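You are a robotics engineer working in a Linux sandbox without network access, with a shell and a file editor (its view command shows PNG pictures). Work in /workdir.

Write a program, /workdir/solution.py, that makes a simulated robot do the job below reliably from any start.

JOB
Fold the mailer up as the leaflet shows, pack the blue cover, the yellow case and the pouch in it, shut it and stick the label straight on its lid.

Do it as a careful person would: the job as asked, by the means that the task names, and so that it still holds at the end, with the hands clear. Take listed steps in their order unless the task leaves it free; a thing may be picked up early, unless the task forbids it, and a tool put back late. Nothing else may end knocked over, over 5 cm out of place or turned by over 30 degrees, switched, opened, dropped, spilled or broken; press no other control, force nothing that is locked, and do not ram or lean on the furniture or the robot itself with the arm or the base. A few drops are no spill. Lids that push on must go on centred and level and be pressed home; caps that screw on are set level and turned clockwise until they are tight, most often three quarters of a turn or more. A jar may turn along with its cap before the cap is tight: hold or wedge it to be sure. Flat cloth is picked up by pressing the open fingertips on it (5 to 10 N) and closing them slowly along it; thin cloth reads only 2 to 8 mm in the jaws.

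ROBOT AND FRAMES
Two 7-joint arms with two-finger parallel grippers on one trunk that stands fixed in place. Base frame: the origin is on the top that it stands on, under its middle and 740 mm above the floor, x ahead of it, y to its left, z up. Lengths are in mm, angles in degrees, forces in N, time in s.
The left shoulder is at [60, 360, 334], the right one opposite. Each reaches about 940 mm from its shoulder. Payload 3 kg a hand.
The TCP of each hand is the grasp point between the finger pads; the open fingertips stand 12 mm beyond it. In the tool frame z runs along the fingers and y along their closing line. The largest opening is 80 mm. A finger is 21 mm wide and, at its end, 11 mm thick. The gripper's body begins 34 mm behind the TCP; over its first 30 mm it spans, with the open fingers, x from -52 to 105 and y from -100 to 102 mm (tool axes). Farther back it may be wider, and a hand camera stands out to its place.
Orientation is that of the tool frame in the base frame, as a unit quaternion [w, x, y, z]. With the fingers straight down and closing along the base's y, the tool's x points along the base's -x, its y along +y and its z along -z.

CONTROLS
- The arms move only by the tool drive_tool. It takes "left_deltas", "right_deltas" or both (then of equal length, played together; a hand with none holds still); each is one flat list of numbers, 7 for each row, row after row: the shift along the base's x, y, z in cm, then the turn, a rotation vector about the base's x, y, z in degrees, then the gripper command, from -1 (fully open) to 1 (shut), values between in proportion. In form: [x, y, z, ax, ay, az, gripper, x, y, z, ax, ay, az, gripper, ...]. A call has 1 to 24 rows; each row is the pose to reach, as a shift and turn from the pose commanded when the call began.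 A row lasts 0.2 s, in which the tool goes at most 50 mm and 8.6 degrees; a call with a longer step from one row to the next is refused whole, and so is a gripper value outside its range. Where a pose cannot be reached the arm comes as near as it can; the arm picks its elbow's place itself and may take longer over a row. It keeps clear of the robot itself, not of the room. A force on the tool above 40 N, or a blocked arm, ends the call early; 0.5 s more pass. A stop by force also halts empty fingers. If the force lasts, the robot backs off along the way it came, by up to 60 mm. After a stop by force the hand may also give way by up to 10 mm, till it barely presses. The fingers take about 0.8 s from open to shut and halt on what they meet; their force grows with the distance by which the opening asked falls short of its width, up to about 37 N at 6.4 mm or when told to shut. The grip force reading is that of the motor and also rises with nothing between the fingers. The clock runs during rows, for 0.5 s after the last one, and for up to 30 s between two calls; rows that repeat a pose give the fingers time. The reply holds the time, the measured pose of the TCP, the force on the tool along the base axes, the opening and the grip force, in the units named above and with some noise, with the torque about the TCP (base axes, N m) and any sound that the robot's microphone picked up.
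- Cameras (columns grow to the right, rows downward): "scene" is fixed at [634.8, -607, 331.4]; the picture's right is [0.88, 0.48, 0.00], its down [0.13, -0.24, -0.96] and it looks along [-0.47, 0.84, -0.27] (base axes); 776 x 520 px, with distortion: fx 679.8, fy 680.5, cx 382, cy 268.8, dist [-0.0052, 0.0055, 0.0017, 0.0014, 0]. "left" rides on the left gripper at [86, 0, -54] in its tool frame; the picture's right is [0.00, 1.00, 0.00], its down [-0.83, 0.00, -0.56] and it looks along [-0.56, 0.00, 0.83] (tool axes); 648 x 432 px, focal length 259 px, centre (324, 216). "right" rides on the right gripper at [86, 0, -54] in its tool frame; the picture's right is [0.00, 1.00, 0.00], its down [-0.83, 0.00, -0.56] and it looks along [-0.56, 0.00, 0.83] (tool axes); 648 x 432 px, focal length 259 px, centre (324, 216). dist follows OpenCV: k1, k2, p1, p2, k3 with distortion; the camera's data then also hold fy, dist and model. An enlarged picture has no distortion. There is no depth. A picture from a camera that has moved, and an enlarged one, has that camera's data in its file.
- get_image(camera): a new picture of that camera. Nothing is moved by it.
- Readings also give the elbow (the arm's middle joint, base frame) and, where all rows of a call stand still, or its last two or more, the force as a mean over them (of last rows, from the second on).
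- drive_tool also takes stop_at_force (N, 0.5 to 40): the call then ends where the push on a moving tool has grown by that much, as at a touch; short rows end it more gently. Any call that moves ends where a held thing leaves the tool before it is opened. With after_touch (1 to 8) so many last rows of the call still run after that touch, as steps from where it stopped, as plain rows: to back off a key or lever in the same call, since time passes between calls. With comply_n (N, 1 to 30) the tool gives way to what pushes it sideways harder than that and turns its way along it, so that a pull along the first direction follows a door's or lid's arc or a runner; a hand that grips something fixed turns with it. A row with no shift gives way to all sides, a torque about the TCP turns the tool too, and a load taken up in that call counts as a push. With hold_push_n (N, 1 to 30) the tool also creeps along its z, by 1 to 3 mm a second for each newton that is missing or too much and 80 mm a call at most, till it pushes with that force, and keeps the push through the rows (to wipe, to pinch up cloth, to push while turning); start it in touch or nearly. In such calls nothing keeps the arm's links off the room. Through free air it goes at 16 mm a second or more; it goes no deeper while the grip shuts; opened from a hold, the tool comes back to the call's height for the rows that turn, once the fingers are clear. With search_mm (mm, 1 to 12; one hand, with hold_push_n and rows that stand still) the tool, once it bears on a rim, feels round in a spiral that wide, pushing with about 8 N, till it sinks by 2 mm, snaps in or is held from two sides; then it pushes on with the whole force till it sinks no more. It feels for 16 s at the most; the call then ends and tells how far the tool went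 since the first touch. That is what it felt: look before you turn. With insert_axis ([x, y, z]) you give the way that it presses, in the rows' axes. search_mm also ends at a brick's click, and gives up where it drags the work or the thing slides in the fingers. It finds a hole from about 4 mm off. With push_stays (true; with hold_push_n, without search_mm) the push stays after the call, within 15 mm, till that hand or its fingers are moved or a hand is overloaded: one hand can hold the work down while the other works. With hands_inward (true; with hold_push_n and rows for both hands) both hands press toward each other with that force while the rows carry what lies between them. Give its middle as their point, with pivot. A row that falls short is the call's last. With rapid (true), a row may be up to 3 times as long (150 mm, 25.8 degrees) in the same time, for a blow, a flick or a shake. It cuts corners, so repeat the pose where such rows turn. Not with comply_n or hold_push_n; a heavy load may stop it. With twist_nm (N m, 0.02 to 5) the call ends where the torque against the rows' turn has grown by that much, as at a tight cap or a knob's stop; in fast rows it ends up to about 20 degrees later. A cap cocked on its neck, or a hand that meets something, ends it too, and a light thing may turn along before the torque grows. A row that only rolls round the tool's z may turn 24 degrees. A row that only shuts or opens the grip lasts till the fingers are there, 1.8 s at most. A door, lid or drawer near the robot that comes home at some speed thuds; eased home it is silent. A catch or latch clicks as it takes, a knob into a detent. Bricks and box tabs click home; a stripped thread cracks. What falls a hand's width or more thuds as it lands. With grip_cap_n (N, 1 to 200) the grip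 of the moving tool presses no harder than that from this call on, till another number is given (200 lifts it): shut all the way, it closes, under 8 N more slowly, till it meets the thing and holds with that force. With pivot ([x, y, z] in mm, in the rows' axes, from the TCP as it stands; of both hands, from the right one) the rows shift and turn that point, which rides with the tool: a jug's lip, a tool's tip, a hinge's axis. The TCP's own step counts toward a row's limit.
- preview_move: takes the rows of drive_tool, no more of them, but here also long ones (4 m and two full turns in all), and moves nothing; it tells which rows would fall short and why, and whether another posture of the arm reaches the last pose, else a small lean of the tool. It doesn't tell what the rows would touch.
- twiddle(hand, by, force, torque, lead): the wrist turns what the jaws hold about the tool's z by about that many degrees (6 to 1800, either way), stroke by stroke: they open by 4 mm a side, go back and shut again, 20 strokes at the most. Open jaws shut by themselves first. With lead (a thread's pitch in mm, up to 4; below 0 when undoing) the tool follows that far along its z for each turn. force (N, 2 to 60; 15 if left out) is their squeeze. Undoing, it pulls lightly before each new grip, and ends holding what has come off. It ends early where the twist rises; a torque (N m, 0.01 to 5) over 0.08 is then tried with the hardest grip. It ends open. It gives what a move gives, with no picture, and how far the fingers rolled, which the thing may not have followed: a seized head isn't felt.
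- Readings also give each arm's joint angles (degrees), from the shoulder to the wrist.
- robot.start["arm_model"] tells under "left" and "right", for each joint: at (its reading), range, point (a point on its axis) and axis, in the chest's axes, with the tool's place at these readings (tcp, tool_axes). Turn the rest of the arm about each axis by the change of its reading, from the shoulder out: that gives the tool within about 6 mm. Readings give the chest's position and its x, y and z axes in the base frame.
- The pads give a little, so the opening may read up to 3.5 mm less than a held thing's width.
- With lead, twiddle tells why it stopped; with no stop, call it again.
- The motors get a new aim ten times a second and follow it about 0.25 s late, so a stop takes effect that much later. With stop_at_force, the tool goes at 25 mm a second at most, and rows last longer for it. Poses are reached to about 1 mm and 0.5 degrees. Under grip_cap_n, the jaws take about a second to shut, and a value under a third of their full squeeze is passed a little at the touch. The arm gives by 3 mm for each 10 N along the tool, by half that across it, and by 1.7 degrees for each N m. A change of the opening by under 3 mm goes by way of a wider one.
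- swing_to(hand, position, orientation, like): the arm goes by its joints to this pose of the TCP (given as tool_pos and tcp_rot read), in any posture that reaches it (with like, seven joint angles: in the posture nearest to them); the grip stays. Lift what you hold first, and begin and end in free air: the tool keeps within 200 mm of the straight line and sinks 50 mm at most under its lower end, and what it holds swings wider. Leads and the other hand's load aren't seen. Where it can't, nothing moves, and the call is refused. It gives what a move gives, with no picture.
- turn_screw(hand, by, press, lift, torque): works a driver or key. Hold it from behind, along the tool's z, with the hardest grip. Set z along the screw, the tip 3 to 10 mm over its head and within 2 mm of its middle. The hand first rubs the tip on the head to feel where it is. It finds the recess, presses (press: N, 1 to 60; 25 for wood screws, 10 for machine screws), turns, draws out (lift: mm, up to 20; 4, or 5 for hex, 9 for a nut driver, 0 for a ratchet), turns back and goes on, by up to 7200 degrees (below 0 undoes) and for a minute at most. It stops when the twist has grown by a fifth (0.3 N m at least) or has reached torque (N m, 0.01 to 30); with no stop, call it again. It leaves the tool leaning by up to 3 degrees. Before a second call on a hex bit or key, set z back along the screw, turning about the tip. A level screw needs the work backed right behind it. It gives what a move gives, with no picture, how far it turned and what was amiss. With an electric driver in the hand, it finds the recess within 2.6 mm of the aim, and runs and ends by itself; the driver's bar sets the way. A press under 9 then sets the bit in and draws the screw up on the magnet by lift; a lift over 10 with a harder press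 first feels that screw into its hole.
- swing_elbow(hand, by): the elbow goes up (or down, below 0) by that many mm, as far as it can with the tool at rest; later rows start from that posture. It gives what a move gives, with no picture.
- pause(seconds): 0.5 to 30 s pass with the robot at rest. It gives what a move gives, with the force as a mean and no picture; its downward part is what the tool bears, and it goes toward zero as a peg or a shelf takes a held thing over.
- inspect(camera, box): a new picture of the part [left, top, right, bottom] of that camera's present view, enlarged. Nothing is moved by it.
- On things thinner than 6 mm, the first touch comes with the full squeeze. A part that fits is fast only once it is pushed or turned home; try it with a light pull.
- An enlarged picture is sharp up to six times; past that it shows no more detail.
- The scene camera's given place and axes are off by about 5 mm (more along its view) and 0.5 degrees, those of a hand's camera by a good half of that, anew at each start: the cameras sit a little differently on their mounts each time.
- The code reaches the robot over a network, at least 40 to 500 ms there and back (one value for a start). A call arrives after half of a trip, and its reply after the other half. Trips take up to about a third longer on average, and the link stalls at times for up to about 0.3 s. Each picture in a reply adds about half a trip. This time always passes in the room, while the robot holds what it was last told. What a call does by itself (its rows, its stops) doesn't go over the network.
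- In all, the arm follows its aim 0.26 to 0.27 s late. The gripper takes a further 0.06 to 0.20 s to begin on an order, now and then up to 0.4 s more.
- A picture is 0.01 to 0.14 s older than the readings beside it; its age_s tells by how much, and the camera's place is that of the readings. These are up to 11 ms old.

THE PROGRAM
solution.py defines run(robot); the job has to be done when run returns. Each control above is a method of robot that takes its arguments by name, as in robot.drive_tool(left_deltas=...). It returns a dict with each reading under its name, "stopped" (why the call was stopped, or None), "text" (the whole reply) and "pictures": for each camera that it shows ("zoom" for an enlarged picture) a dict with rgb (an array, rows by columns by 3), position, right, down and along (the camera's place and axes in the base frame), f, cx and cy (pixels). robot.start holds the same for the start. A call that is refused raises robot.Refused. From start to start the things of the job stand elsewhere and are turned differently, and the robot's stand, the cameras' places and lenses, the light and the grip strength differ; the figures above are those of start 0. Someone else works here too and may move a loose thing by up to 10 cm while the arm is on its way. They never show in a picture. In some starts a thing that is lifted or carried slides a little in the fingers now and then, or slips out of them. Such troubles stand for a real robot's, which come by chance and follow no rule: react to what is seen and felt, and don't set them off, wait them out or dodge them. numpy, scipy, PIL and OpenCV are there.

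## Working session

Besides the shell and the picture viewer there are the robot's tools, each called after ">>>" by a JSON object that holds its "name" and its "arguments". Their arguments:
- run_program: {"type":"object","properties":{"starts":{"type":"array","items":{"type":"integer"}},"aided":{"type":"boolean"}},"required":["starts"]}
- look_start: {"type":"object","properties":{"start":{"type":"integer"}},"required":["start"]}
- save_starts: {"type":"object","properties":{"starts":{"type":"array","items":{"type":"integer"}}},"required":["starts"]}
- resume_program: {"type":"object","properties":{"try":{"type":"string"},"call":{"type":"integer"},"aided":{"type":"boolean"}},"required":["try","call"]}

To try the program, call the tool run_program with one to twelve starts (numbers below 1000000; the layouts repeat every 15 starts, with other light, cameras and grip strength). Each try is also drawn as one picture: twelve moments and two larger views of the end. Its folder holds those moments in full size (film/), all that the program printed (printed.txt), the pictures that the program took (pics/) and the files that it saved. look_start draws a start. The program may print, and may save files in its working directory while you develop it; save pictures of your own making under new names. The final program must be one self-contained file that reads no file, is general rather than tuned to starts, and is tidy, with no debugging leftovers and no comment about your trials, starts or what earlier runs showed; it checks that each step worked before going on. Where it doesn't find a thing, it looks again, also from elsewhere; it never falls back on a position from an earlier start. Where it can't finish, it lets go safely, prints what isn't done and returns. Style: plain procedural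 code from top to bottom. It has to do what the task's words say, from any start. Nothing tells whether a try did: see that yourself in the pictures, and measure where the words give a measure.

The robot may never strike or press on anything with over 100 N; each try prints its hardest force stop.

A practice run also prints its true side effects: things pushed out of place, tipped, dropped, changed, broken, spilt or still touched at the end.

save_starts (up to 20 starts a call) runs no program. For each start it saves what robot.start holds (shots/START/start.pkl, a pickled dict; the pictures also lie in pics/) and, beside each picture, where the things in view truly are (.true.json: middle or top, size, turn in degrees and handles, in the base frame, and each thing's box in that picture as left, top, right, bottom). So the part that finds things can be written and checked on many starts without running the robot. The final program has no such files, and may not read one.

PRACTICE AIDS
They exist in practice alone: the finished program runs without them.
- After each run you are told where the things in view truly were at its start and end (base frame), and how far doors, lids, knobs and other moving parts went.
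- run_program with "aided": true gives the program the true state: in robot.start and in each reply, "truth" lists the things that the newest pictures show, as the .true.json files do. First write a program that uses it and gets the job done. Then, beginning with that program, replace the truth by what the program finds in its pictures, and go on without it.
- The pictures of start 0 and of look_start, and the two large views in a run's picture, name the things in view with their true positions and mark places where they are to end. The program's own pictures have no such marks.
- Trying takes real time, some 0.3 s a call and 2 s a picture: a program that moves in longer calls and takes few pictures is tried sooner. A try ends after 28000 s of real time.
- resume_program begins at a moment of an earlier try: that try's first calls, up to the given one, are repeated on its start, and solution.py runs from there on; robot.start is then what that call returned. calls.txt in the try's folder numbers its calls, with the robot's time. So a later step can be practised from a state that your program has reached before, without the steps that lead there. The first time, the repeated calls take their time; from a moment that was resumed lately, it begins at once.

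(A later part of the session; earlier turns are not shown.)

>>> {"name": "run_program", "arguments": {"starts": [1], "aided": true}}

```text
start 1: the program ran to its end; ended at 2 s after 7 calls; force stops 0; side effects: none; picture: runs/002_start1/film.png
truly, at the start (base frame, mm): mailer middle [221.0, 233.0, 2.0], turned 92.0 degrees; blue cover middle [115.0, -141.0, 14.0], turned 93.0 degrees; mailer inside top [217.0, 232.0, 3.0], turned 92.0 degrees; yellow case middle [191.0, -138.0, 14.0], turned 93.0 degrees; pouch middle [264.0, -134.0, 14.0], turned 93.0 degrees; label middle [236.0, 634.0, 75.0], turned 101.0 degrees; label feeder middle [198.0, 627.0, 38.0], turned 101.0 degrees; mailer right front ear middle [304.0, 367.0, 2.0], turned to -0.0 degrees (shut 90.0, open 0.0); mailer right inner wall middle [212.0, 442.0, 2.0], turned to 0.0 degrees (shut 90.0, open 0.0); mailer right wall top middle [213.0, 407.0, 2.0], turned to 0.0 degrees (shut 90.0, open 0.0); mailer right outer wall middle [215.0, 372.0, 2.0], turned to -0.0 degrees (shut 90.0, open 0.0); mailer front wall middle [311.0, 236.0, 2.0], turned to 0.0 degrees (shut 90.0, open 0.0); mailer left front ear middle [315.0, 105.0, 2.0], turned to -0.0 degrees (shut 90.0, open 0.0); mailer right back ear middle [126.0, 360.0, 2.0], turned to 0.0 degrees (shut 90.0, open 0.0)
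truly, at the end (base frame, mm): mailer middle [221.0, 233.0, 2.0], turned 92.0 degrees; blue cover middle [115.0, -141.0, 14.0], turned 93.0 degrees; mailer inside top [217.0, 232.0, 3.0], turned 92.0 degrees; yellow case middle [191.0, -138.0, 14.0], turned 93.0 degrees; pouch middle [264.0, -134.0, 14.0], turned 93.0 degrees; label middle [236.0, 634.0, 75.0], turned 101.0 degrees; label feeder middle [198.0, 627.0, 38.0], turned 101.0 degrees; mailer right front ear middle [304.0, 367.0, 2.0], turned to -0.0 degrees (shut 90.0, open 0.0); mailer right inner wall middle [212.0, 442.0, 2.0], turned to 0.0 degrees (shut 90.0, open 0.0); mailer right wall top middle [213.0, 407.0, 2.0], turned to 0.0 degrees (shut 90.0, open 0.0); mailer right outer wall middle [215.0, 372.0, 2.0], turned to -0.0 degrees (shut 90.0, open 0.0); mailer front wall middle [311.0, 236.0, 2.0], turned to 0.0 degrees (shut 90.0, open 0.0); mailer left front ear middle [315.0, 105.0, 2.0], turned to -0.0 degrees (shut 90.0, open 0.0); mailer right back ear middle [126.0, 360.0, 2.0], turned to 0.0 degrees (shut 90.0, open 0.0)
truly, parts that move: mailer right front ear turns from 90 (shut) to 0 (open) degrees: -0 at the start, -0 to -0 on the way, -0 at the end; mailer right inner wall turns from 90 (shut) to 0 (open) degrees: 0 at the start, 0 to 0 on the way, 0 at the end; mailer right wall top turns from 90 (shut) to 0 (open) degrees: 0 at the start, 0 to 0 on the way, 0 at the end; mailer right outer wall turns from 90 (shut) to 0 (open) degrees: -0 at the start, -0 to -0 on the way, -0 at the end; mailer front wall turns from 90 (shut) to 0 (open) degrees: 0 at the start, 0 to 0 on the way, 0 at the end; mailer left front ear turns from 90 (shut) to 0 (open) degrees: -0 at the start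, -0 to -0 on the way, -0 at the end; mailer right back ear turns from 90 (shut) to 0 (open) degrees: 0 at the start, 0 to 0 on the way, 0 at the end
aw': 92.0}, {'name': 'yellow case', 'centre': [191.0, -138.0, 14.0], 'size': [150.0, 50.0, 16.0], 'yaw': 93.0, 'tilt': 0, 'foot_top_z': [6.0, 22.0]}, {'name': 'pouch', 'centre': [264.0, -134.0, 14.0], 'size': [84.0, 42.0, 16.0], 'yaw': 93.0, 'tilt': 0, 'foot_top_z': [6.0, 22.0]}, {'name': 'label', 'centre': [236.0, 634.0, 75.0], 'size': [70.0, 90.0, 0.0], 'yaw': 101.0, 'tilt': 0, 'foot_top_z': [74.0, 76.0]}, {'name': 'label feeder', 'centre': [198.0, 627.0, 38.0], 'size': [120.0, 118.0, 75.0], 'yaw': 101.0, 'tilt': 0, 'foot_top_z': [0.0, 75.0]}, {'name': 'mailer right front ear', 'centre': [304.0, 367.0, 2.0], 'handles': [[299.0, 388.0, 2.0]], 'moves': 'turns', 'axis': [1.0, 0.04, 0.0], 'pivot': [307.0, 341.0, 2.0], 'now': -0.0, 'shut_open': [90.0, 0.0]}, {'name': 'mailer right inner wall', 'centre': [212.0, 442.0, 2.0], 'handles': [[211.0, 465.0, 2.0]], 'moves': 'turns', 'axis': [1.0, 0.04, 0.0], 'pivot': [213.0, 411.0, 2.0], 'now': 0.0, 'shut_open': [90.0, 0.0]}, {'name': 'mailer right wall top', 'centre': [213.0, 407.0, 2.0], 'moves': 'turns', 'axis': [1.0, 0.04, 0.0], 'pivot': [213.0, 404.0, 2.0], 'now': 0.0, 'shut_open': [90.0, 0.0]}, {'name': 'mailer right outer wall', 'centre': [215.0, 372.0, 2.0], 'moves': 'turns', 'axis': [1.0, 0.04, 0.0], 'pivot': [216.0, 341.0, 2.0], 'now': -0.0, 'shut_open': [90.0, 0.0]}, {'name': 'mailer front wall', 'centre': [311.0, 236.0, 2.0], 'moves': 'turns', 'axis': [0.04, -1.0, 0.0], 'pivot': [279.0, 235.0, 2.0], 'now': 0.0, 'shut_open': [90.0, 0.0]}, {'name': 'mailer left front ear', 'centre': [315.0, 105.0, 2.0], 'handles': [[312.0, 84.0, 2.0]], 'moves': 'turns', 'axis': [-1.0, -0.04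, 0.0], 'pivot': [316.0, 132.0, 2.0], 'now': -0.0, 'shut_open': [90.0, 0.0]}, {'name': 'mailer right back ear', 'centre': [126.0, 360.0, 2.0], 'handles': [[129.0, 381.0, 2.0]], 'moves': 'turns', 'axis': [1.0, 0.04, 0.0], 'pivot': [125.0, 334.0, 2.0], 'now': 0.0, 'shut_open': [90.0, 0.0]}]
2.97 times; it has an f, cx and cy of its own dict_keys(['zoom']) (519, 776, 3)
5.93 times; it has an f, cx and cy of its own dict_keys(['zoom']) (519, 776, 3)
5.93 times; it has an f, cx and cy of its own dict_keys(['zoom']) (519, 776, 3)
5.95 times; it has an f, cx and cy of its own dict_keys(['zoom']) (519, 776, 3)
5.95 times; it has an f, cx and cy of its own dict_keys(['zoom']) (519, 776, 3)
2.48 times; it has an f, cx and cy of its own dict_keys(['zoom']) (519, 776, 3)
5.96 times; it has an f, cx and cy of its own dict_keys(['zoom']) (519, 776, 3)
```

```bash
cd /workdir; ls -R runs | head -60; cat runs/002_start1/calls.txt
```

```text
runs:
002_start1

runs/002_start1:
calls.txt
film
film.png
pics
printed.txt
solution.py

runs/002_start1/film:
00_0s.png
01_0s.png
02_0s.png
03_0s.png
04_0s.png
05_0s.png
06_2s.png
07_2s.png
08_2s.png
09_2s.png
10_2s.png
11_2s.png

runs/002_start1/pics:
000_left.json
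000_left.png
000_right.json
000_right.png
000_scene.json
000_scene.png
001_zoom.json
001_zoom.png
002_zoom.json
002_zoom.png
003_zoom.json
003_zoom.png
004_zoom.json
004_zoom.png
005_zoom.json
005_zoom.png
006_zoom.json
006_zoom.png
007_zoom.json
007_zoom.png
1 0.1 s inspect
2 0.5 s inspect
3 0.8 s inspect
4 1.2 s inspect
5 1.6 s inspect
6 1.9 s inspect
7 2.2 s inspect
```

```bash
cd /workdir; cat > mont.py <<'E'
import sys
from PIL import Image
def mont(files,out,cols=2,scale=1.0):
    ims=[Image.open(f).convert('RGB') for f in files]
    if scale!=1: ims=[i.resize((int(i.width*scale),int(i.height*scale)),Image.LANCZOS) for i in ims]
    w=max(i.width for i in ims);h=max(i.height for i in ims)
    W=Image.new('RGB',(w*cols,h*((len(ims)+cols-1)//cols)))
    for k,im in enumerate(ims): W.paste(im,((k%cols)*w,(k//cols)*h))
    W.save(out)
if __name__=='__main__':
    mont(sys.argv[4:],sys.argv[1],int(sys.argv[2]),float(sys.argv[3]))
E
python3 mont.py /tmp/a.png 2 1 runs/002_start1/pics/00[1-6]_zoom.png
```

```text
(no output)
```

View /tmp/a.png

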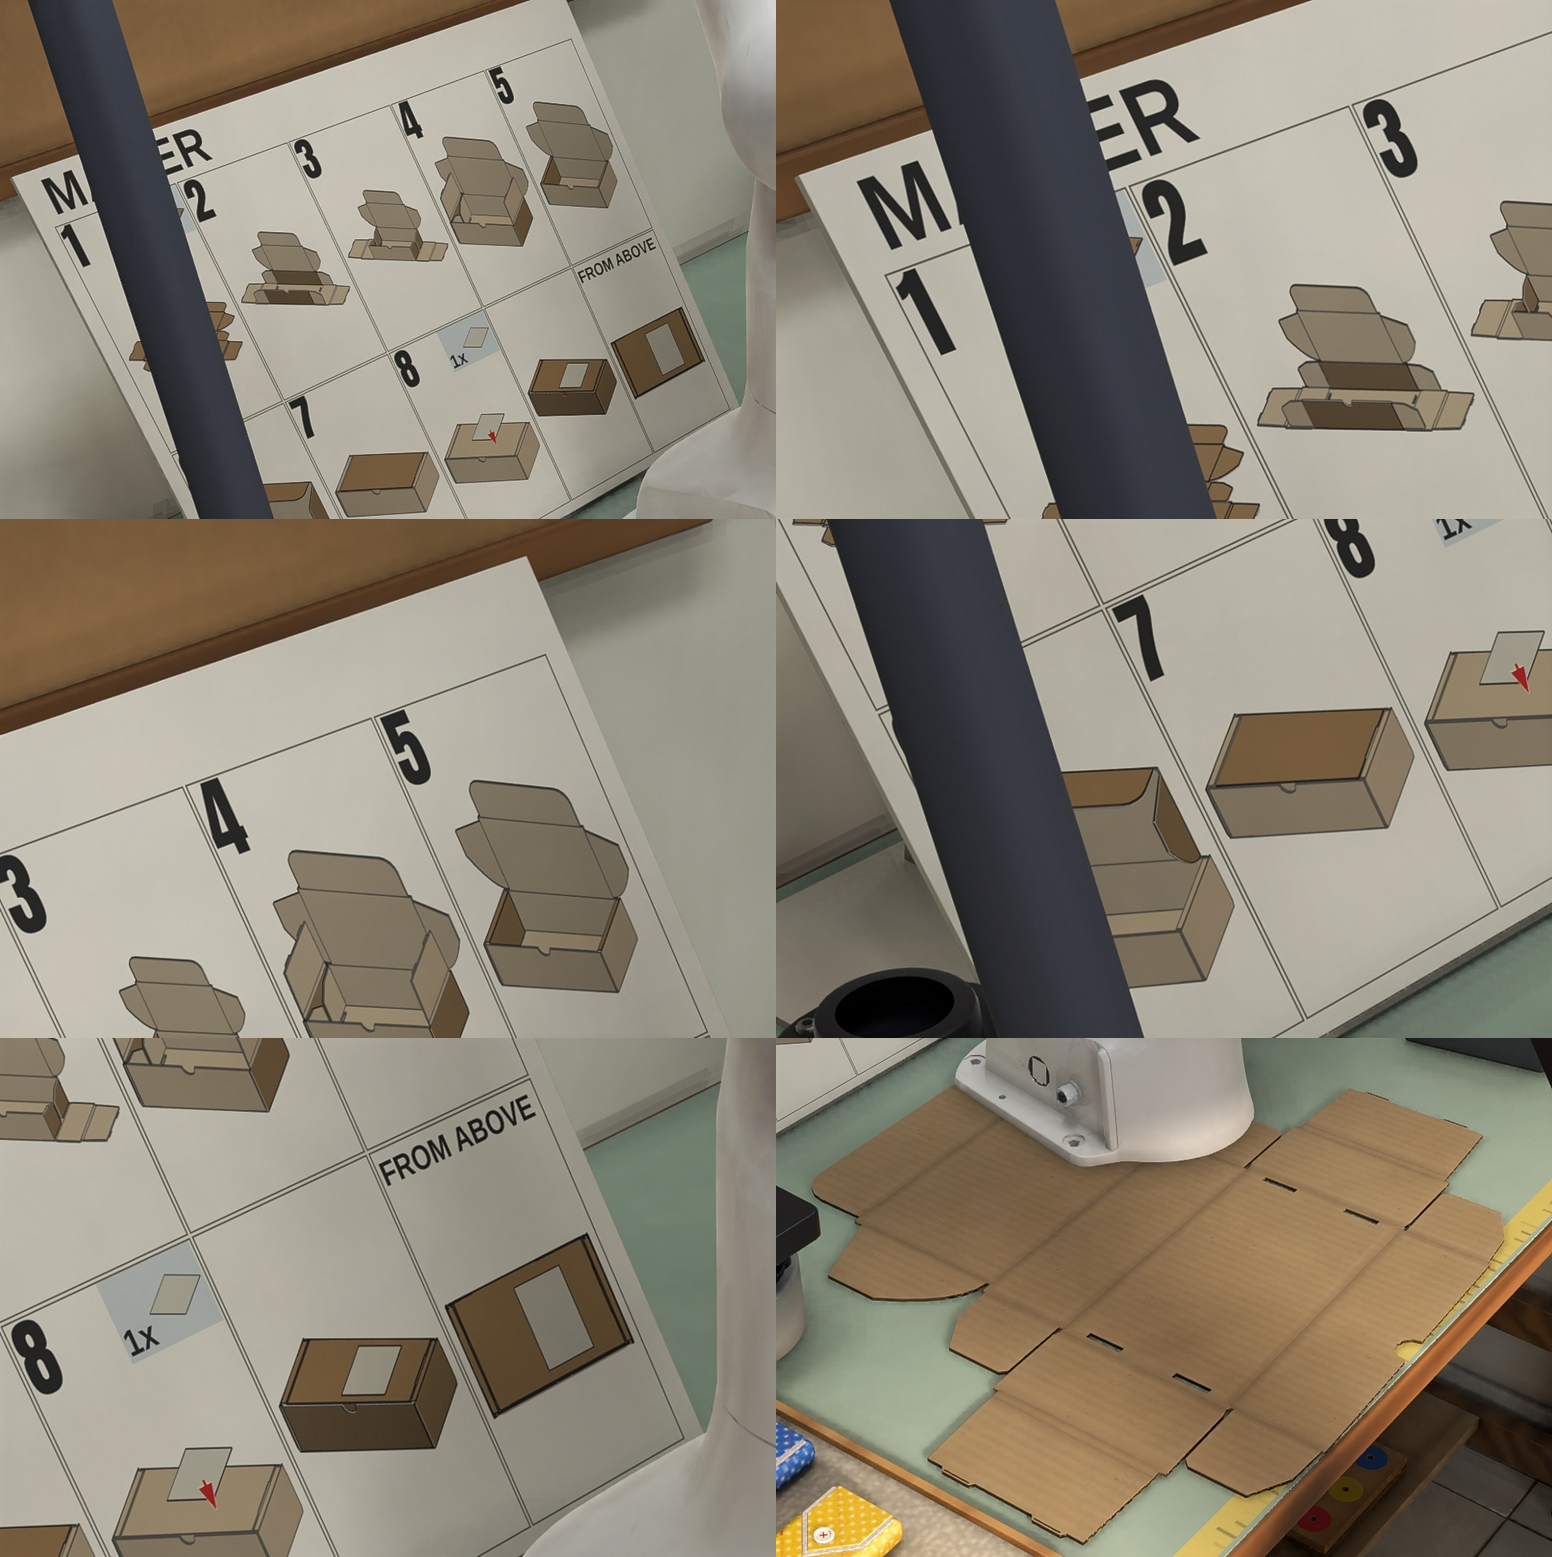

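View /workdir/runs/002_start1/film.png

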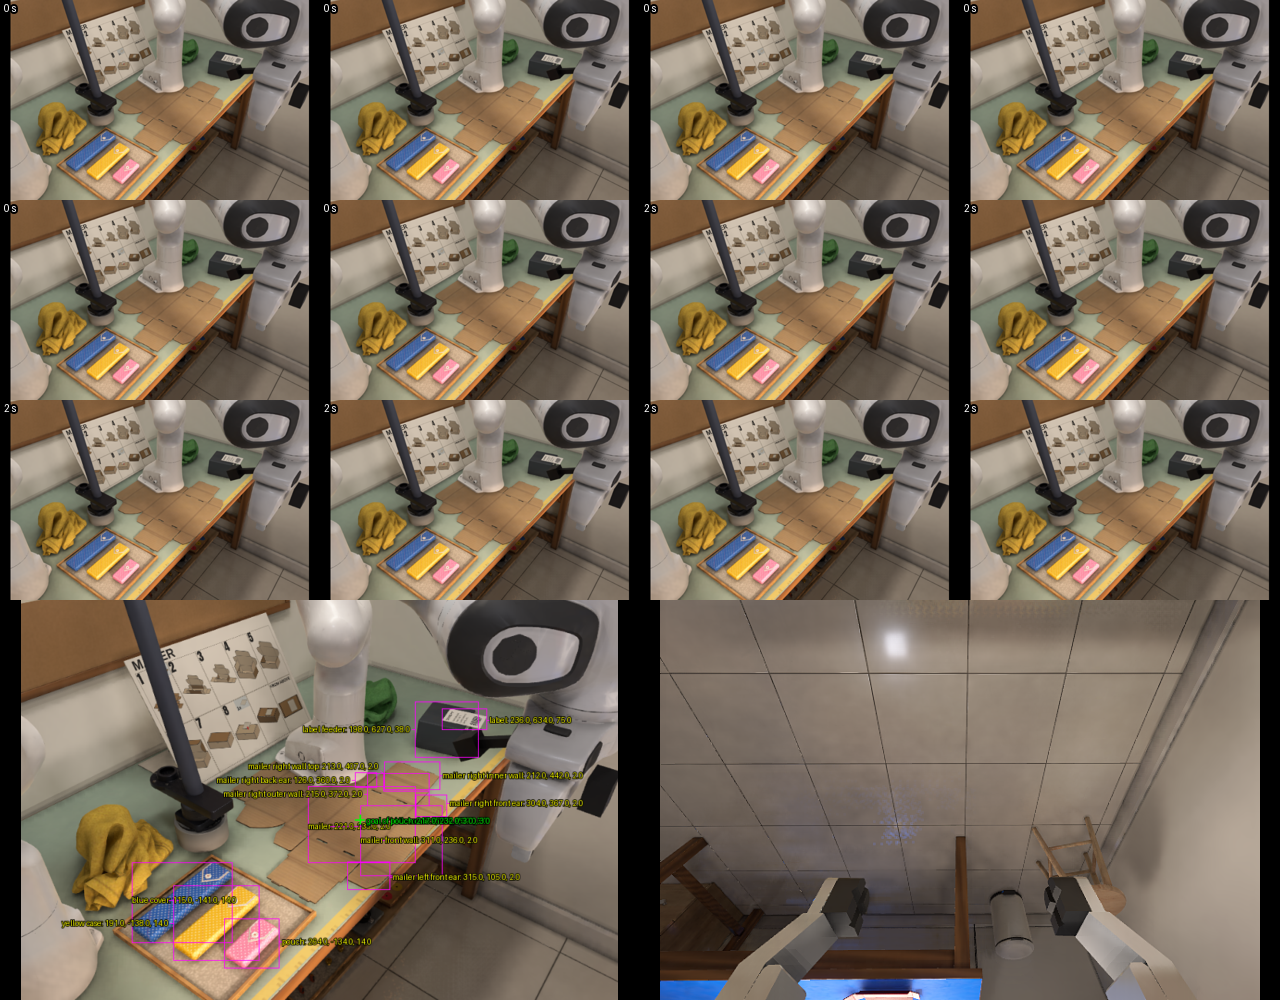

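```bash
cd /workdir; mkdir -p dev
cat > solution.py <<'E'
import numpy as np, time, os, sys
def run(robot):
    print(os.getcwd(), os.listdir('.'), os.path.exists('/workdir/mont.py'))
    t=time.time()
    r=robot.drive_tool(right_deltas=[-4,2,0,0,0,0,1, -8,4,0,0,0,0,1,-12,6,0,0,0,0,1])
    print(time.time()-t, r['text'], list(r.keys()), r['pictures'].keys())
    t=time.time()
    r=robot.drive_tool(right_deltas=[0,0,0,0,0,0,1]*24)
    print(time.time()-t, r['text'], list(r.keys()), r['pictures'].keys())
    t=time.time()
    r=robot.preview_move(left_deltas=[-15,-30,-25,0,0,0,1])
    print(time.time()-t, r['text'], list(r.keys()))
    t=time.time()
    r=robot.get_image(camera='right')
    print(time.time()-t, r['text'], list(r.keys()))
    t=time.time()
    r=robot.pause(seconds=1)
    print(time.time()-t, r['text'], list(r.keys()))
E
```

```text
(no output)
```

>>> {"name": "run_program", "arguments": {"starts": [1], "aided": true}}

```text
start 1: the program ran to its end; ended at 9 s after 5 calls; force stops 0; side effects: none; picture: runs/003_start1/film.png
truly, at the start (base frame, mm): mailer middle [221.0, 233.0, 2.0], turned 92.0 degrees; blue cover middle [115.0, -141.0, 14.0], turned 93.0 degrees; mailer inside top [217.0, 232.0, 3.0], turned 92.0 degrees; yellow case middle [191.0, -138.0, 14.0], turned 93.0 degrees; pouch middle [264.0, -134.0, 14.0], turned 93.0 degrees; label middle [236.0, 634.0, 75.0], turned 101.0 degrees; label feeder middle [198.0, 627.0, 38.0], turned 101.0 degrees; mailer right front ear middle [304.0, 367.0, 2.0], turned to -0.0 degrees (shut 90.0, open 0.0); mailer right inner wall middle [212.0, 442.0, 2.0], turned to 0.0 degrees (shut 90.0, open 0.0); mailer right wall top middle [213.0, 407.0, 2.0], turned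 to 0.0 degrees (shut 90.0, open 0.0); mailer right outer wall middle [215.0, 372.0, 2.0], turned to -0.0 degrees (shut 90.0, open 0.0); mailer front wall middle [311.0, 236.0, 2.0], turned to 0.0 degrees (shut 90.0, open 0.0); mailer left front ear middle [315.0, 105.0, 2.0], turned to -0.0 degrees (shut 90.0, open 0.0); mailer right back ear middle [126.0, 360.0, 2.0], turned to 0.0 degrees (shut 90.0, open 0.0)
truly, at the end (base frame, mm): mailer middle [221.0, 233.0, 2.0], turned 92.0 degrees; blue cover middle [115.0, -141.0, 14.0], turned 93.0 degrees; mailer inside top [217.0, 232.0, 3.0], turned 92.0 degrees; yellow case middle [191.0, -138.0, 14.0], turned 93.0 degrees; pouch middle [264.0, -134.0, 14.0], turned 93.0 degrees; mailer right front ear middle [304.0, 367.0, 2.0], turned to -0.0 degrees (shut 90.0, open 0.0); mailer right inner wall middle [212.0, 442.0, 2.0], turned to 0.0 degrees (shut 90.0, open 0.0); mailer left front ear middle [315.0, 105.0, 2.0], turned to -0.0 degrees (shut 90.0, open 0.0); mailer right wall top middle [213.0, 407.0, 2.0], turned to 0.0 degrees (shut 90.0, open 0.0); mailer right outer wall middle [215.0, 372.0, 2.0], turned to -0.0 degrees (shut 90.0, open 0.0); mailer front wall middle [311.0, 236.0, 2.0], turned to 0.0 degrees (shut 90.0, open 0.0); mailer left wall top middle [228.0, 58.0, 2.0], turned to 0.0 degrees (shut 90.0, open 0.0); mailer left outer wall middle [226.0, 93.0, 2.0], turned to -0.0 degrees (shut 90.0, open 0.0); mailer left inner wall middle [229.0, 24.0, 2.0], turned to 0.0 degrees (shut 90.0, open 0.0); mailer right back ear middle [126.0, 360.0, 2.0], turned to 0.0 degrees (shut 90.0, open 0.0); mailer left back ear middle [137.0, 98.0, 2.0], turned to 0.0 degrees (shut 90.0, open 0.0)
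truly, parts that move: mailer right front ear turns from 90 (shut) to 0 (open) degrees: -0 at the start, -0 to -0 on the way, -0 at the end; mailer right inner wall turns from 90 (shut) to 0 (open) degrees: 0 at the start, 0 to 0 on the way, 0 at the end; mailer right wall top turns from 90 (shut) to 0 (open) degrees: 0 at the start, 0 to 0 on the way, 0 at the end; mailer right outer wall turns from 90 (shut) to 0 (open) degrees: -0 at the start, -0 to -0 on the way, -0 at the end; mailer front wall turns from 90 (shut) to 0 (open) degrees: 0 at the start, 0 to 0 on the way, 0 at the end; mailer left front ear turns from 90 (shut) to 0 (open) degrees: -0 at the start, -0 to -0 on the way, -0 at the end; mailer right back ear turns from 90 (shut) to 0 (open) degrees: 0 at the start, 0 to 0 on the way, 0 at the end; mailer left wall top turns from 90 (shut) to 0 (open) degrees: 0 at the start, 0 to 0 on the way, 0 at the end
]
left_elbow: [6.2, 330.4, 652.5]
right_tool_pos: [458.0, 77.0, 303.1]
right_tcp_rot: [0.001, -0.002, 1.0, 0.001]
right_wrist_force: [0.1, -0.5, -0.5]
right_mean force: [0.01, -0.07, -0.08]
right_moment: [0.01, 0.03, 0.03]
right_width: 0.2
right_gripper_force: 24.6
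right_joint angles: [38.4, 8.9, 9.7, 111.7, -1.7, 59.4, 48.6]
right_elbow: [153.5, -269.9, 631.3]
right joints allow a turn about the tool's z of: [70.0, -260.0]
chest position: [0.0, 0.1, 333.8]
chest axes: [[1.0, 0.0, 0.0], [0.0, 1.0, 0.0], [0.0, 0.0, 1.0]] ['stopped', 'text', 'time', 'left_tool_pos', 'left_tcp_rot', 'left_wrist_force', 'left_mean force', 'left_moment', 'left_width', 'left_gripper_force', 'left_joint angles', 'left_elbow', 'right_tool_pos', 'right_tcp_rot', 'right_wrist_force', 'right_mean force', 'right_moment', 'right_width', 'right_gripper_force', 'right_joint angles', 'right_elbow', "right joints allow a turn about the tool's z of", 'chest position', 'chest axes', 'truth', 'pictures'] dict_keys([])
1.433131456375122 left hand would fall short: row 1 (row 1: the arm would meet the robot's body; short by 218.0 mm and 0.0 degrees; another posture of the arm reaches the last pose) ['stopped', 'text', 'left hand would fall short', 'truth', 'pictures']
1.1841118335723877 taken ['stopped', 'text', 'taken', 'truth', 'pictures']
2.012758255004883 time: 9.1
left_tool_pos: [395.5, 530.1, 266.5]
left_tcp_rot: [0.0, 0.0, 1.0, 0.0]
left_wrist_force: [-0.3, -0.2, 0.2]
left_mean force: [-0.07, 0.26, 0.13]
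left_moment: [-0.02, 0.02, 0.01]
left_width: 80.2
left_gripper_force: 0.1
left_joint angles: [-27.8, -25.2, 0.9, 154.9, 0.5, 50.3, -27.3]
left_elbow: [6.2, 330.4, 652.5]
right_tool_pos: [458.0, 77.0, 303.1]
right_tcp_rot: [0.001, -0.002, 1.0, 0.001]
right_wrist_force: [0.7, 0.2, 0.1]
right_mean force: [0.01, -0.15, 0.01]
right_moment: [0.01, 0.01, -0.03]
right_width: 0.2
right_gripper_force: 24.9
right_joint angles: [38.4, 8.9, 9.7, 111.7, -1.7, 59.4, 48.6]
right_elbow: [153.5, -269.9, 631.3]
chest position: [0.0, 0.1, 333.8]
chest axes: [[1.0, 0.0, 0.0], [0.0, 1.0, 0.0], [0.0, 0.0, 1.0]] ['stopped', 'text', 'time', 'left_tool_pos', 'left_tcp_rot', 'left_wrist_force', 'left_mean force', 'left_moment', 'left_width', 'left_gripper_force', 'left_joint angles', 'left_elbow', 'right_tool_pos', 'right_tcp_rot', 'right_wrist_force', 'right_mean force', 'right_moment', 'right_width', 'right_gripper_force', 'right_joint angles', 'right_elbow', 'chest position', 'chest axes', 'truth', 'pictures']
```

```bash
cd /workdir; cat runs/003_start1/printed.txt; ls runs/003_start1/pics
```

```text
/workdir/runs/003_start1 ['.link', 'solution.py', 'printed.txt', 'pics'] True
1.7602777481079102 time: 1.3
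left_tool_pos: [395.5, 530.1, 266.4]
left_tcp_rot: [0.0, 0.0, 1.0, 0.0]
left_wrist_force: [-0.4, -0.1, -0.4]
left_moment: [-0.02, 0.04, -0.01]
left_width: 80.2
left_gripper_force: 0.1
left_joint angles: [-27.8, -25.2, 0.9, 154.9, 0.5, 50.3, -27.3]
left_elbow: [7.9, 329.1, 654.6]
right_tool_pos: [457.6, 77.1, 303.2]
right_tcp_rot: [0.003, -0.001, 1.0, 0.001]
right_wrist_force: [0.4, 1.6, -0.7]
right_moment: [0.0, 0.02, 0.01]
right_width: 0.2
right_gripper_force: 24.3
right_joint angles: [38.5, 8.8, 9.7, 111.9, -1.9, 59.2, 48.9]
right_elbow: [152.0, -269.2, 632.2]
right joints allow a turn about the tool's z of: [70.0, -260.0]
chest position: [0.0, 0.1, 333.8]
chest axes: [[1.0, 0.0, 0.0], [0.0, 1.0, 0.0], [0.0, 0.0, 1.0]] ['stopped', 'text', 'time', 'left_tool_pos', 'left_tcp_rot', 'left_wrist_force', 'left_moment', 'left_width', 'left_gripper_force', 'left_joint angles', 'left_elbow', 'right_tool_pos', 'right_tcp_rot', 'right_wrist_force', 'right_moment', 'right_width', 'right_gripper_force', 'right_joint angles', 'right_elbow', "right joints allow a turn about the tool's z of", 'chest position', 'chest axes', 'truth', 'pictures'] dict_keys([])
5.184309005737305 time: 6.8
left_tool_pos: [395.5, 530.1, 266.5]
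left_tcp_rot: [0.0, 0.0, 1.0, 0.0]
left_wrist_force: [-0.5, 0.0, 0.3]
left_mean force: [0.08, -0.07, -0.03]
left_moment: [-0.02, -0.01, 0.04]
left_width: 80.2
left_gripper_force: 0.1
left_joint angles: [-27.8, -25.2, 0.9, 154.9, 0.5, 50.3, -27.3]
left_elbow: [6.2, 330.4, 652.5]
right_tool_pos: [458.0, 77.0, 303.1]
right_tcp_rot: [0.001, -0.002, 1.0, 0.001]
right_wrist_force: [0.1, -0.5, -0.5]
right_mean force: [0.01, -0.07, -0.08]
right_moment: [0.01, 0.03, 0.03]
right_width: 0.2
right_gripper_force: 24.6
right_joint angles: [38.4, 8.9, 9.7, 111.7, -1.7, 59.4, 48.6]
right_elbow: [153.5, -269.9, 631.3]
right joints allow a turn about the tool's z of: [70.0, -260.0]
chest position: [0.0, 0.1, 333.8]
chest axes: [[1.0, 0.0, 0.0], [0.0, 1.0, 0.0], [0.0, 0.0, 1.0]] ['stopped', 'text', 'time', 'left_tool_pos', 'left_tcp_rot', 'left_wrist_force', 'left_mean force', 'left_moment', 'left_width', 'left_gripper_force', 'left_joint angles', 'left_elbow', 'right_tool_pos', 'right_tcp_rot', 'right_wrist_force', 'right_mean force', 'right_moment', 'right_width', 'right_gripper_force', 'right_joint angles', 'right_elbow', "right joints allow a turn about the tool's z of", 'chest position', 'chest axes', 'truth', 'pictures'] dict_keys([])
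1.433131456375122 left hand would fall short: row 1 (row 1: the arm would meet the robot's body; short by 218.0 mm and 0.0 degrees; another posture of the arm reaches the last pose) ['stopped', 'text', 'left hand would fall short', 'truth', 'pictures']
1.1841118335723877 taken ['stopped', 'text', 'taken', 'truth', 'pictures']
2.012758255004883 time: 9.1
left_tool_pos: [395.5, 530.1, 266.5]
left_tcp_rot: [0.0, 0.0, 1.0, 0.0]
left_wrist_force: [-0.3, -0.2, 0.2]
left_mean force: [-0.07, 0.26, 0.13]
left_moment: [-0.02, 0.02, 0.01]
left_width: 80.2
left_gripper_force: 0.1
left_joint angles: [-27.8, -25.2, 0.9, 154.9, 0.5, 50.3, -27.3]
left_elbow: [6.2, 330.4, 652.5]
right_tool_pos: [458.0, 77.0, 303.1]
right_tcp_rot: [0.001, -0.002, 1.0, 0.001]
right_wrist_force: [0.7, 0.2, 0.1]
right_mean force: [0.01, -0.15, 0.01]
right_moment: [0.01, 0.01, -0.03]
right_width: 0.2
right_gripper_force: 24.9
right_joint angles: [38.4, 8.9, 9.7, 111.7, -1.7, 59.4, 48.6]
right_elbow: [153.5, -269.9, 631.3]
chest position: [0.0, 0.1, 333.8]
chest axes: [[1.0, 0.0, 0.0], [0.0, 1.0, 0.0], [0.0, 0.0, 1.0]] ['stopped', 'text', 'time', 'left_tool_pos', 'left_tcp_rot', 'left_wrist_force', 'left_mean force', 'left_moment', 'left_width', 'left_gripper_force', 'left_joint angles', 'left_elbow', 'right_tool_pos', 'right_tcp_rot', 'right_wrist_force', 'right_mean force', 'right_moment', 'right_width', 'right_gripper_force', 'right_joint angles', 'right_elbow', 'chest position', 'chest axes', 'truth', 'pictures']
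000_left.json
000_left.png
000_right.json
000_right.png
000_scene.json
000_scene.png
005_right.json
005_right.png
```

```bash
cd /workdir
cat > dev/lib.py <<'E'
import numpy as np, json, pickle
from scipy.spatial.transform import Rotation as Rot
from PIL import Image
A=np.array
class S: pass
st=S()
def unit(v):
    v=A(v,float); return v/np.linalg.norm(v)
def rot(axis,deg): return Rot.from_rotvec(unit(axis)*np.radians(deg)).as_matrix()
def frame(z,x):
    z=unit(z); x=A(x,float); x=unit(x-z*(x@z)); return np.column_stack([x,np.cross(z,x),z])
def az(d): return A([np.cos(np.radians(d)),np.sin(np.radians(d)),0])
def down(psi): return frame([0,0,-1],az(psi))
def meas(h,r=None):
    r=r or st.r; q=r[h+'_tcp_rot']
    return A(r[h+'_tool_pos'],float),Rot.from_quat([q[1],q[2],q[3],q[0]]).as_matrix()
def init(robot):
    st.robot=robot; st.r=robot.start; st.cmd={}; st.grip={}; st.truth={}; st.n=0; st.log=open('log.txt','a')
    if 'left_tool_pos' not in st.r: st.r=robot.pause(seconds=0.5)
    for h in('left','right'):
        st.cmd[h]=meas(h); w=st.r[h+'_width']; st.grip[h]=0 if st.r[h+'_gripper_force']>8 else w
    take(st.r)
def log(*a):
    print(*a,file=st.log,flush=True)
def take(r):
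    if 'left_tool_pos' in r: st.r=r
    for t in r.get('truth') or []: st.truth[t['name']]=t
    st.seen=[t['name'] for t in r.get('truth') or []]
    st.n+=1
    return r
def angles():
    s=''
    for n in sorted(st.seen):
        t=st.truth[n]
        if 'now' in t: s+=' %s=%.0f'%(''.join(w[0] for w in n.split()[1:])+('t' if 'tuck' in n else ''),t['now'])
    m=st.truth.get('mailer')
    if m: s='M%s y%.0f t%s'%([int(v) for v in m['centre']],m['yaw'],m['tilt'])+s
    return s
def status(tag,hands=('left','right')):
    r=st.r; s='[%d t%.0f] %s'%(st.n-1,r['time'],tag)
    for h in hands:
        f=r.get(h+'_mean force',r[h+'_wrist_force'])
        s+=' | %s %s F%s w%.1f'%(h[0].upper(),np.round(r[h+'_tool_pos'],1).tolist(),np.round(f,1).tolist(),r[h+'_width'])
    if r['stopped']: s+=' STOP:'+str(r['stopped'])
    extra=[k+':'+str(r[k]) for k in r if not k.startswith(('left_','right_','chest','left joints','right joints')) and k not in('stopped','text','time','truth','pictures')]
    log(s,' '.join(extra),'\n      ',angles())
def expand(h,wps,v,w):
    p,R=st.cmd[h]; g=st.grip[h]; out=[]
    for wp in wps:
        p1=p if wp[0] is None else A(wp[0],float); R1=R if wp[1] is None else wp[1]
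        g1=g if len(wp)<3 or wp[2] is None else wp[2]
        out.append((p,R,p1,R1,g1,wp[3] if len(wp)>3 else max(1,int(np.ceil(max(np.linalg.norm(p1-p)/v,np.degrees(Rot.from_matrix(R1@R.T).magnitude())/w)-1e-6)))))
        p,R,g=p1,R1,g1
    return out
def go(left=None,right=None,v=40,w=8,tag='',**kw):
    """waypoints (p,R,width[,rows]); both hands are synchronised waypoint by waypoint"""
    W={h:x for h,x in(('left',left),('right',right)) if x}
    seg={h:expand(h,x,v,w) for h,x in W.items()}
    rows={h:[] for h in W}
    for i in range(max(len(s) for s in seg.values())):
        n=max(s[i][5] for s in seg.values() if i<len(s))
        for h,s in seg.items():
            if i>=len(s): rows[h]+=[rows[h][-1]]*n; continue
            p,R,p1,R1,g,_=s[i]; rv=Rot.from_matrix(R1@R.T).as_rotvec()
            rows[h]+=[(p+(p1-p)*k/n,Rot.from_rotvec(rv*k/n).as_matrix()@R,g) for k in range(1,n+1)]
    N=len(next(iter(rows.values())))
    for a in range(0,N,24):
        args={}
        for h in W:
            p0,R0=st.cmd[h]
            args[h+'_deltas']=[float(x) for p,R,g in rows[h][a:a+24] for x in [*(p-p0)/10,*np.degrees(Rot.from_matrix(R@R0.T).as_rotvec()),np.clip(1-g/40,-1,1)]]
        r=take(st.robot.drive_tool(**args,**kw))
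        for h in W:
            p,R,g=rows[h][a:a+24][-1]; st.grip[h]=g
            pm,Rm=meas(h); f=A(r[h+'_wrist_force'])
            err=np.linalg.norm(pm-p); 
            if r['stopped'] or kw.get('hold_push_n') or kw.get('comply_n') or err>4+0.35*np.linalg.norm(f):
                if not r['stopped']: log('   resync',h,np.round(pm-p,1))
                st.cmd[h]=(pm,Rm)
            else: st.cmd[h]=(p,R)
        status(tag,W)
        if r['stopped']: break
    return r
def go1(h,wps,**kw): return go(**{h:wps},**kw)
def swing(h,p,R,like=None,tag='swing'):
    q=Rot.from_matrix(R).as_quat()
    kw={} if like is None else {'like':[float(x) for x in like]}
    r=take(st.robot.swing_to(hand=h,position=[float(x) for x in p],orientation=[float(q[3]),*map(float,q[:3])],**kw))
    st.cmd[h]=(A(p,float),R) if np.linalg.norm(meas(h)[0]-p)<3 else meas(h)
    status(tag+' q=%s'%r[h+'_joint angles'],[h]); return r
def pause(s=0.5,tag='pause'):
    r=take(st.robot.pause(seconds=s)); status(tag); return r
def snap(cam,box=None):
    r=take(st.robot.get_image(camera=cam) if box is None else st.robot.inspect(camera=cam,box=[int(b) for b in box]))
    log('[%d] snap'%(st.n-1),cam,'\n      ',angles())
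    return r['pictures'][cam if box is None else 'zoom']
def proj(c,P):
    d=A(P,float)-A(c['position']); z=d@A(c['along'])
    return np.stack([c['cx']+c['f']*(d@A(c['right']))/z,c['cy']+c.get('fy',c['f'])*(d@A(c['down']))/z],-1)
def zoom(cam,P,half):
    c=st.robot.start['pictures'][cam] if cam=='scene' and 'scene' in st.robot.start['pictures'] else st.scene
    u,v=proj(c,P); d=half*c['f']/np.linalg.norm(A(P)-c['position'])
    return snap(cam,[max(0,u-d),max(0,v-d*.67),min(776,u+d),min(520,v+d*.67)])
def lookpose(c,u,tilt=0):
    """hand pose that puts its camera at c looking straight down, fingers toward azimuth u"""
    uu=az(u); Z=A([0,0,1.])
    R=frame(-0.8267*Z+0.5625*uu,0.5625*Z+0.8267*uu)
    R=rot(np.cross(uu,Z),tilt)@R
    return A(c,float)-R@A([86,0,-54.]),R
E
cat > solution.py <<'E'
import sys; sys.path.insert(0,'/workdir/dev')
from lib import *
def run(robot):
    init(robot)
    m=st.truth['mailer']; c=A(m['centre'])
    p,R=lookpose([260,150,380],200)
    go(right=[(p,R,80)],tag='look')
    snap('right'); snap('right',[164,100,484,313]); snap('scene')
    p,R=lookpose([200,100,250],180)
    go(right=[(p,R,80)],tag='look')
    snap('right'); 
    for b in ([100,50,424,266],[324,50,648,266],[100,200,424,416],[324,200,648,416]): snap('right',b)
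    pickle.dump(st.truth,open('truth.pkl','wb'))
E
```

```text
(no output)
```

>>> {"name": "run_program", "arguments": {"starts": [2], "aided": true}}

```text
start 2: the program ran to its end; ended at 7 s after 10 calls; force stops 0; side effects: none; picture: runs/004_start2/film.png
truly, at the start (base frame, mm): mailer middle [275.0, 225.0, 2.0], turned 102.0 degrees; blue cover middle [180.0, -182.0, 14.0], turned 89.0 degrees; mailer inside top [271.0, 224.0, 3.0], turned 102.0 degrees; yellow case middle [257.0, -183.0, 14.0], turned 89.0 degrees; pouch middle [330.0, -184.0, 14.0], turned 89.0 degrees; label middle [286.0, 633.0, 75.0], turned 123.0 degrees; mailer right front ear middle [334.0, 372.0, 2.0], turned to -0.0 degrees (shut 90.0, open 0.0); mailer front wall middle [363.0, 244.0, 2.0], turned to 0.0 degrees (shut 90.0, open 0.0); mailer right outer wall middle [245.0, 362.0, 2.0], turned to -0.0 degrees (shut 90.0, open 0.0); mailer right wall top middle [238.0, 396.0, 2.0], turned to 0.0 degrees (shut 90.0, open 0.0); label feeder middle [254.0, 612.0, 38.0], turned 123.0 degrees; mailer right inner wall middle [230.0, 429.0, 2.0], turned to 0.0 degrees (shut 90.0, open 0.0)
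truly, at the end (base frame, mm): mailer middle [275.0, 225.0, 2.0], turned 102.0 degrees; blue cover middle [180.0, -182.0, 14.0], turned 89.0 degrees; mailer inside top [271.0, 224.0, 3.0], turned 102.0 degrees; yellow case middle [257.0, -183.0, 14.0], turned 89.0 degrees; pouch middle [330.0, -184.0, 14.0], turned 89.0 degrees; label middle [286.0, 633.0, 75.0], turned 123.0 degrees; mailer left back ear middle [215.0, 78.0, 2.0], turned to 0.0 degrees (shut 90.0, open 0.0); mailer left outer wall middle [304.0, 88.0, 2.0], turned to -0.0 degrees (shut 90.0, open 0.0); mailer left wall top middle [312.0, 54.0, 2.0], turned to 0.0 degrees (shut 90.0, open 0.0); mailer left inner wall middle [319.0, 20.0, 2.0], turned to 0.0 degrees (shut 90.0, open 0.0); mailer back wall middle [186.0, 206.0, 2.0], turned to -0.0 degrees (shut 90.0, open 0.0); mailer left lid wing middle [124.0, 69.0, 2.0], turned to 0.0 degrees (shut 90.0, open 0.0); mailer left front ear middle [390.0, 116.0, 2.0], turned to -0.0 degrees (shut 90.0, open 0.0); mailer lid middle [99.0, 187.0, 2.0], turned to -0.0 degrees (shut 90.0, open 0.0); mailer front wall middle [363.0, 244.0, 2.0], turned to 0.0 degrees (shut 90.0, open 0.0); mailer tuck flap middle [16.0, 169.0, 2.0], turned to -0.0 degrees (shut 90.0, open 0.0)
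truly, parts that move: mailer right front ear turns from 90 (shut) to 0 (open) degrees: -0 at the start, -0 to -0 on the way, -0 at the end; mailer front wall turns from 90 (shut) to 0 (open) degrees: 0 at the start, 0 to 0 on the way, 0 at the end; mailer right outer wall turns from 90 (shut) to 0 (open) degrees: -0 at the start, -0 to -0 on the way, -0 at the end; mailer right wall top turns from 90 (shut) to 0 (open) degrees: 0 at the start, 0 to 0 on the way, 0 at the end; mailer right inner wall turns from 90 (shut) to 0 (open) degrees: 0 at the start, 0 to 0 on the way, 0 at the end; mailer left outer wall turns from 90 (shut) to 0 (open) degrees: -0 at the start, -0 to -0 on the way, -0 at the end; mailer left front ear turns from 90 (shut) to 0 (open) degrees: -0 at the start, -0 to -0 on the way, -0 at the end; mailer left wall top turns from 90 (shut) to 0 (open) degrees: 0 at the start, 0 to 0 on the way, 0 at the end
```

```bash
cd /workdir; d=$(ls -d runs/* | tail -1); cat $d/log.txt; ls $d/pics/*.png; python3 mont.py /tmp/a.png 2 1 $(ls $d/pics/*.png | grep -v 000_)
```

```text
[1 t4] look | R [299.4, 163.4, 286.8] F[0.3, -0.7, 0.7] w79.9  
       M[275, 225, 2] y102 t0 bw=-0 fw=0 lbe=0 lfe=-0 liw=0 llw=0 low=-0 lwt=0 l=-0 row=-0
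[2] snap right 
       M[275, 225, 2] y102 t0 bw=-0 fw=0 lbe=0 lfe=-0 liw=0 llw=0 low=-0 lwt=0 l=-0 row=-0
[3] snap right 
       M[275, 225, 2] y102 t0 bw=-0 fw=0 lbe=0 lfe=-0 liw=0 llw=0 low=-0 lwt=0 l=-0 row=-0
[4] snap scene 
       M[275, 225, 2] y102 t0 bw=-0 fw=0 lbe=0 lfe=-0 liw=0 llw=0 low=-0 lwt=0 l=-0 row=-0
[5 t6] look | R [241.6, 100.2, 157.0] F[-1.0, 0.1, 0.3] w79.9  
       M[275, 225, 2] y102 t0 bw=-0 fw=0 lbe=0 lfe=-0 liw=0 llw=0 low=-0 lwt=0 l=-0 tft=-0
[6] snap right 
       M[275, 225, 2] y102 t0 bw=-0 fw=0 lbe=0 lfe=-0 liw=0 llw=0 low=-0 lwt=0 l=-0 tft=-0
[7] snap right 
       M[275, 225, 2] y102 t0 bw=-0 fw=0 lbe=0 lfe=-0 liw=0 llw=0 low=-0 lwt=0 l=-0 tft=-0
[8] snap right 
       M[275, 225, 2] y102 t0 bw=-0 fw=0 lbe=0 lfe=-0 liw=0 llw=0 low=-0 lwt=0 l=-0 tft=-0
[9] snap right 
       M[275, 225, 2] y102 t0 bw=-0 fw=0 lbe=0 lfe=-0 liw=0 llw=0 low=-0 lwt=0 l=-0 tft=-0
[10] snap right 
       M[275, 225, 2] y102 t0 bw=-0 fw=0 lbe=0 lfe=-0 liw=0 llw=0 low=-0 lwt=0 l=-0 tft=-0
runs/004_start2/pics/000_left.png
runs/004_start2/pics/000_right.png
runs/004_start2/pics/000_scene.png
runs/004_start2/pics/002_right.png
runs/004_start2/pics/003_zoom.png
runs/004_start2/pics/004_scene.png
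runs/004_start2/pics/006_right.png
runs/004_start2/pics/007_zoom.png
runs/004_start2/pics/008_zoom.png
runs/004_start2/pics/009_zoom.png
runs/004_start2/pics/010_zoom.png
```

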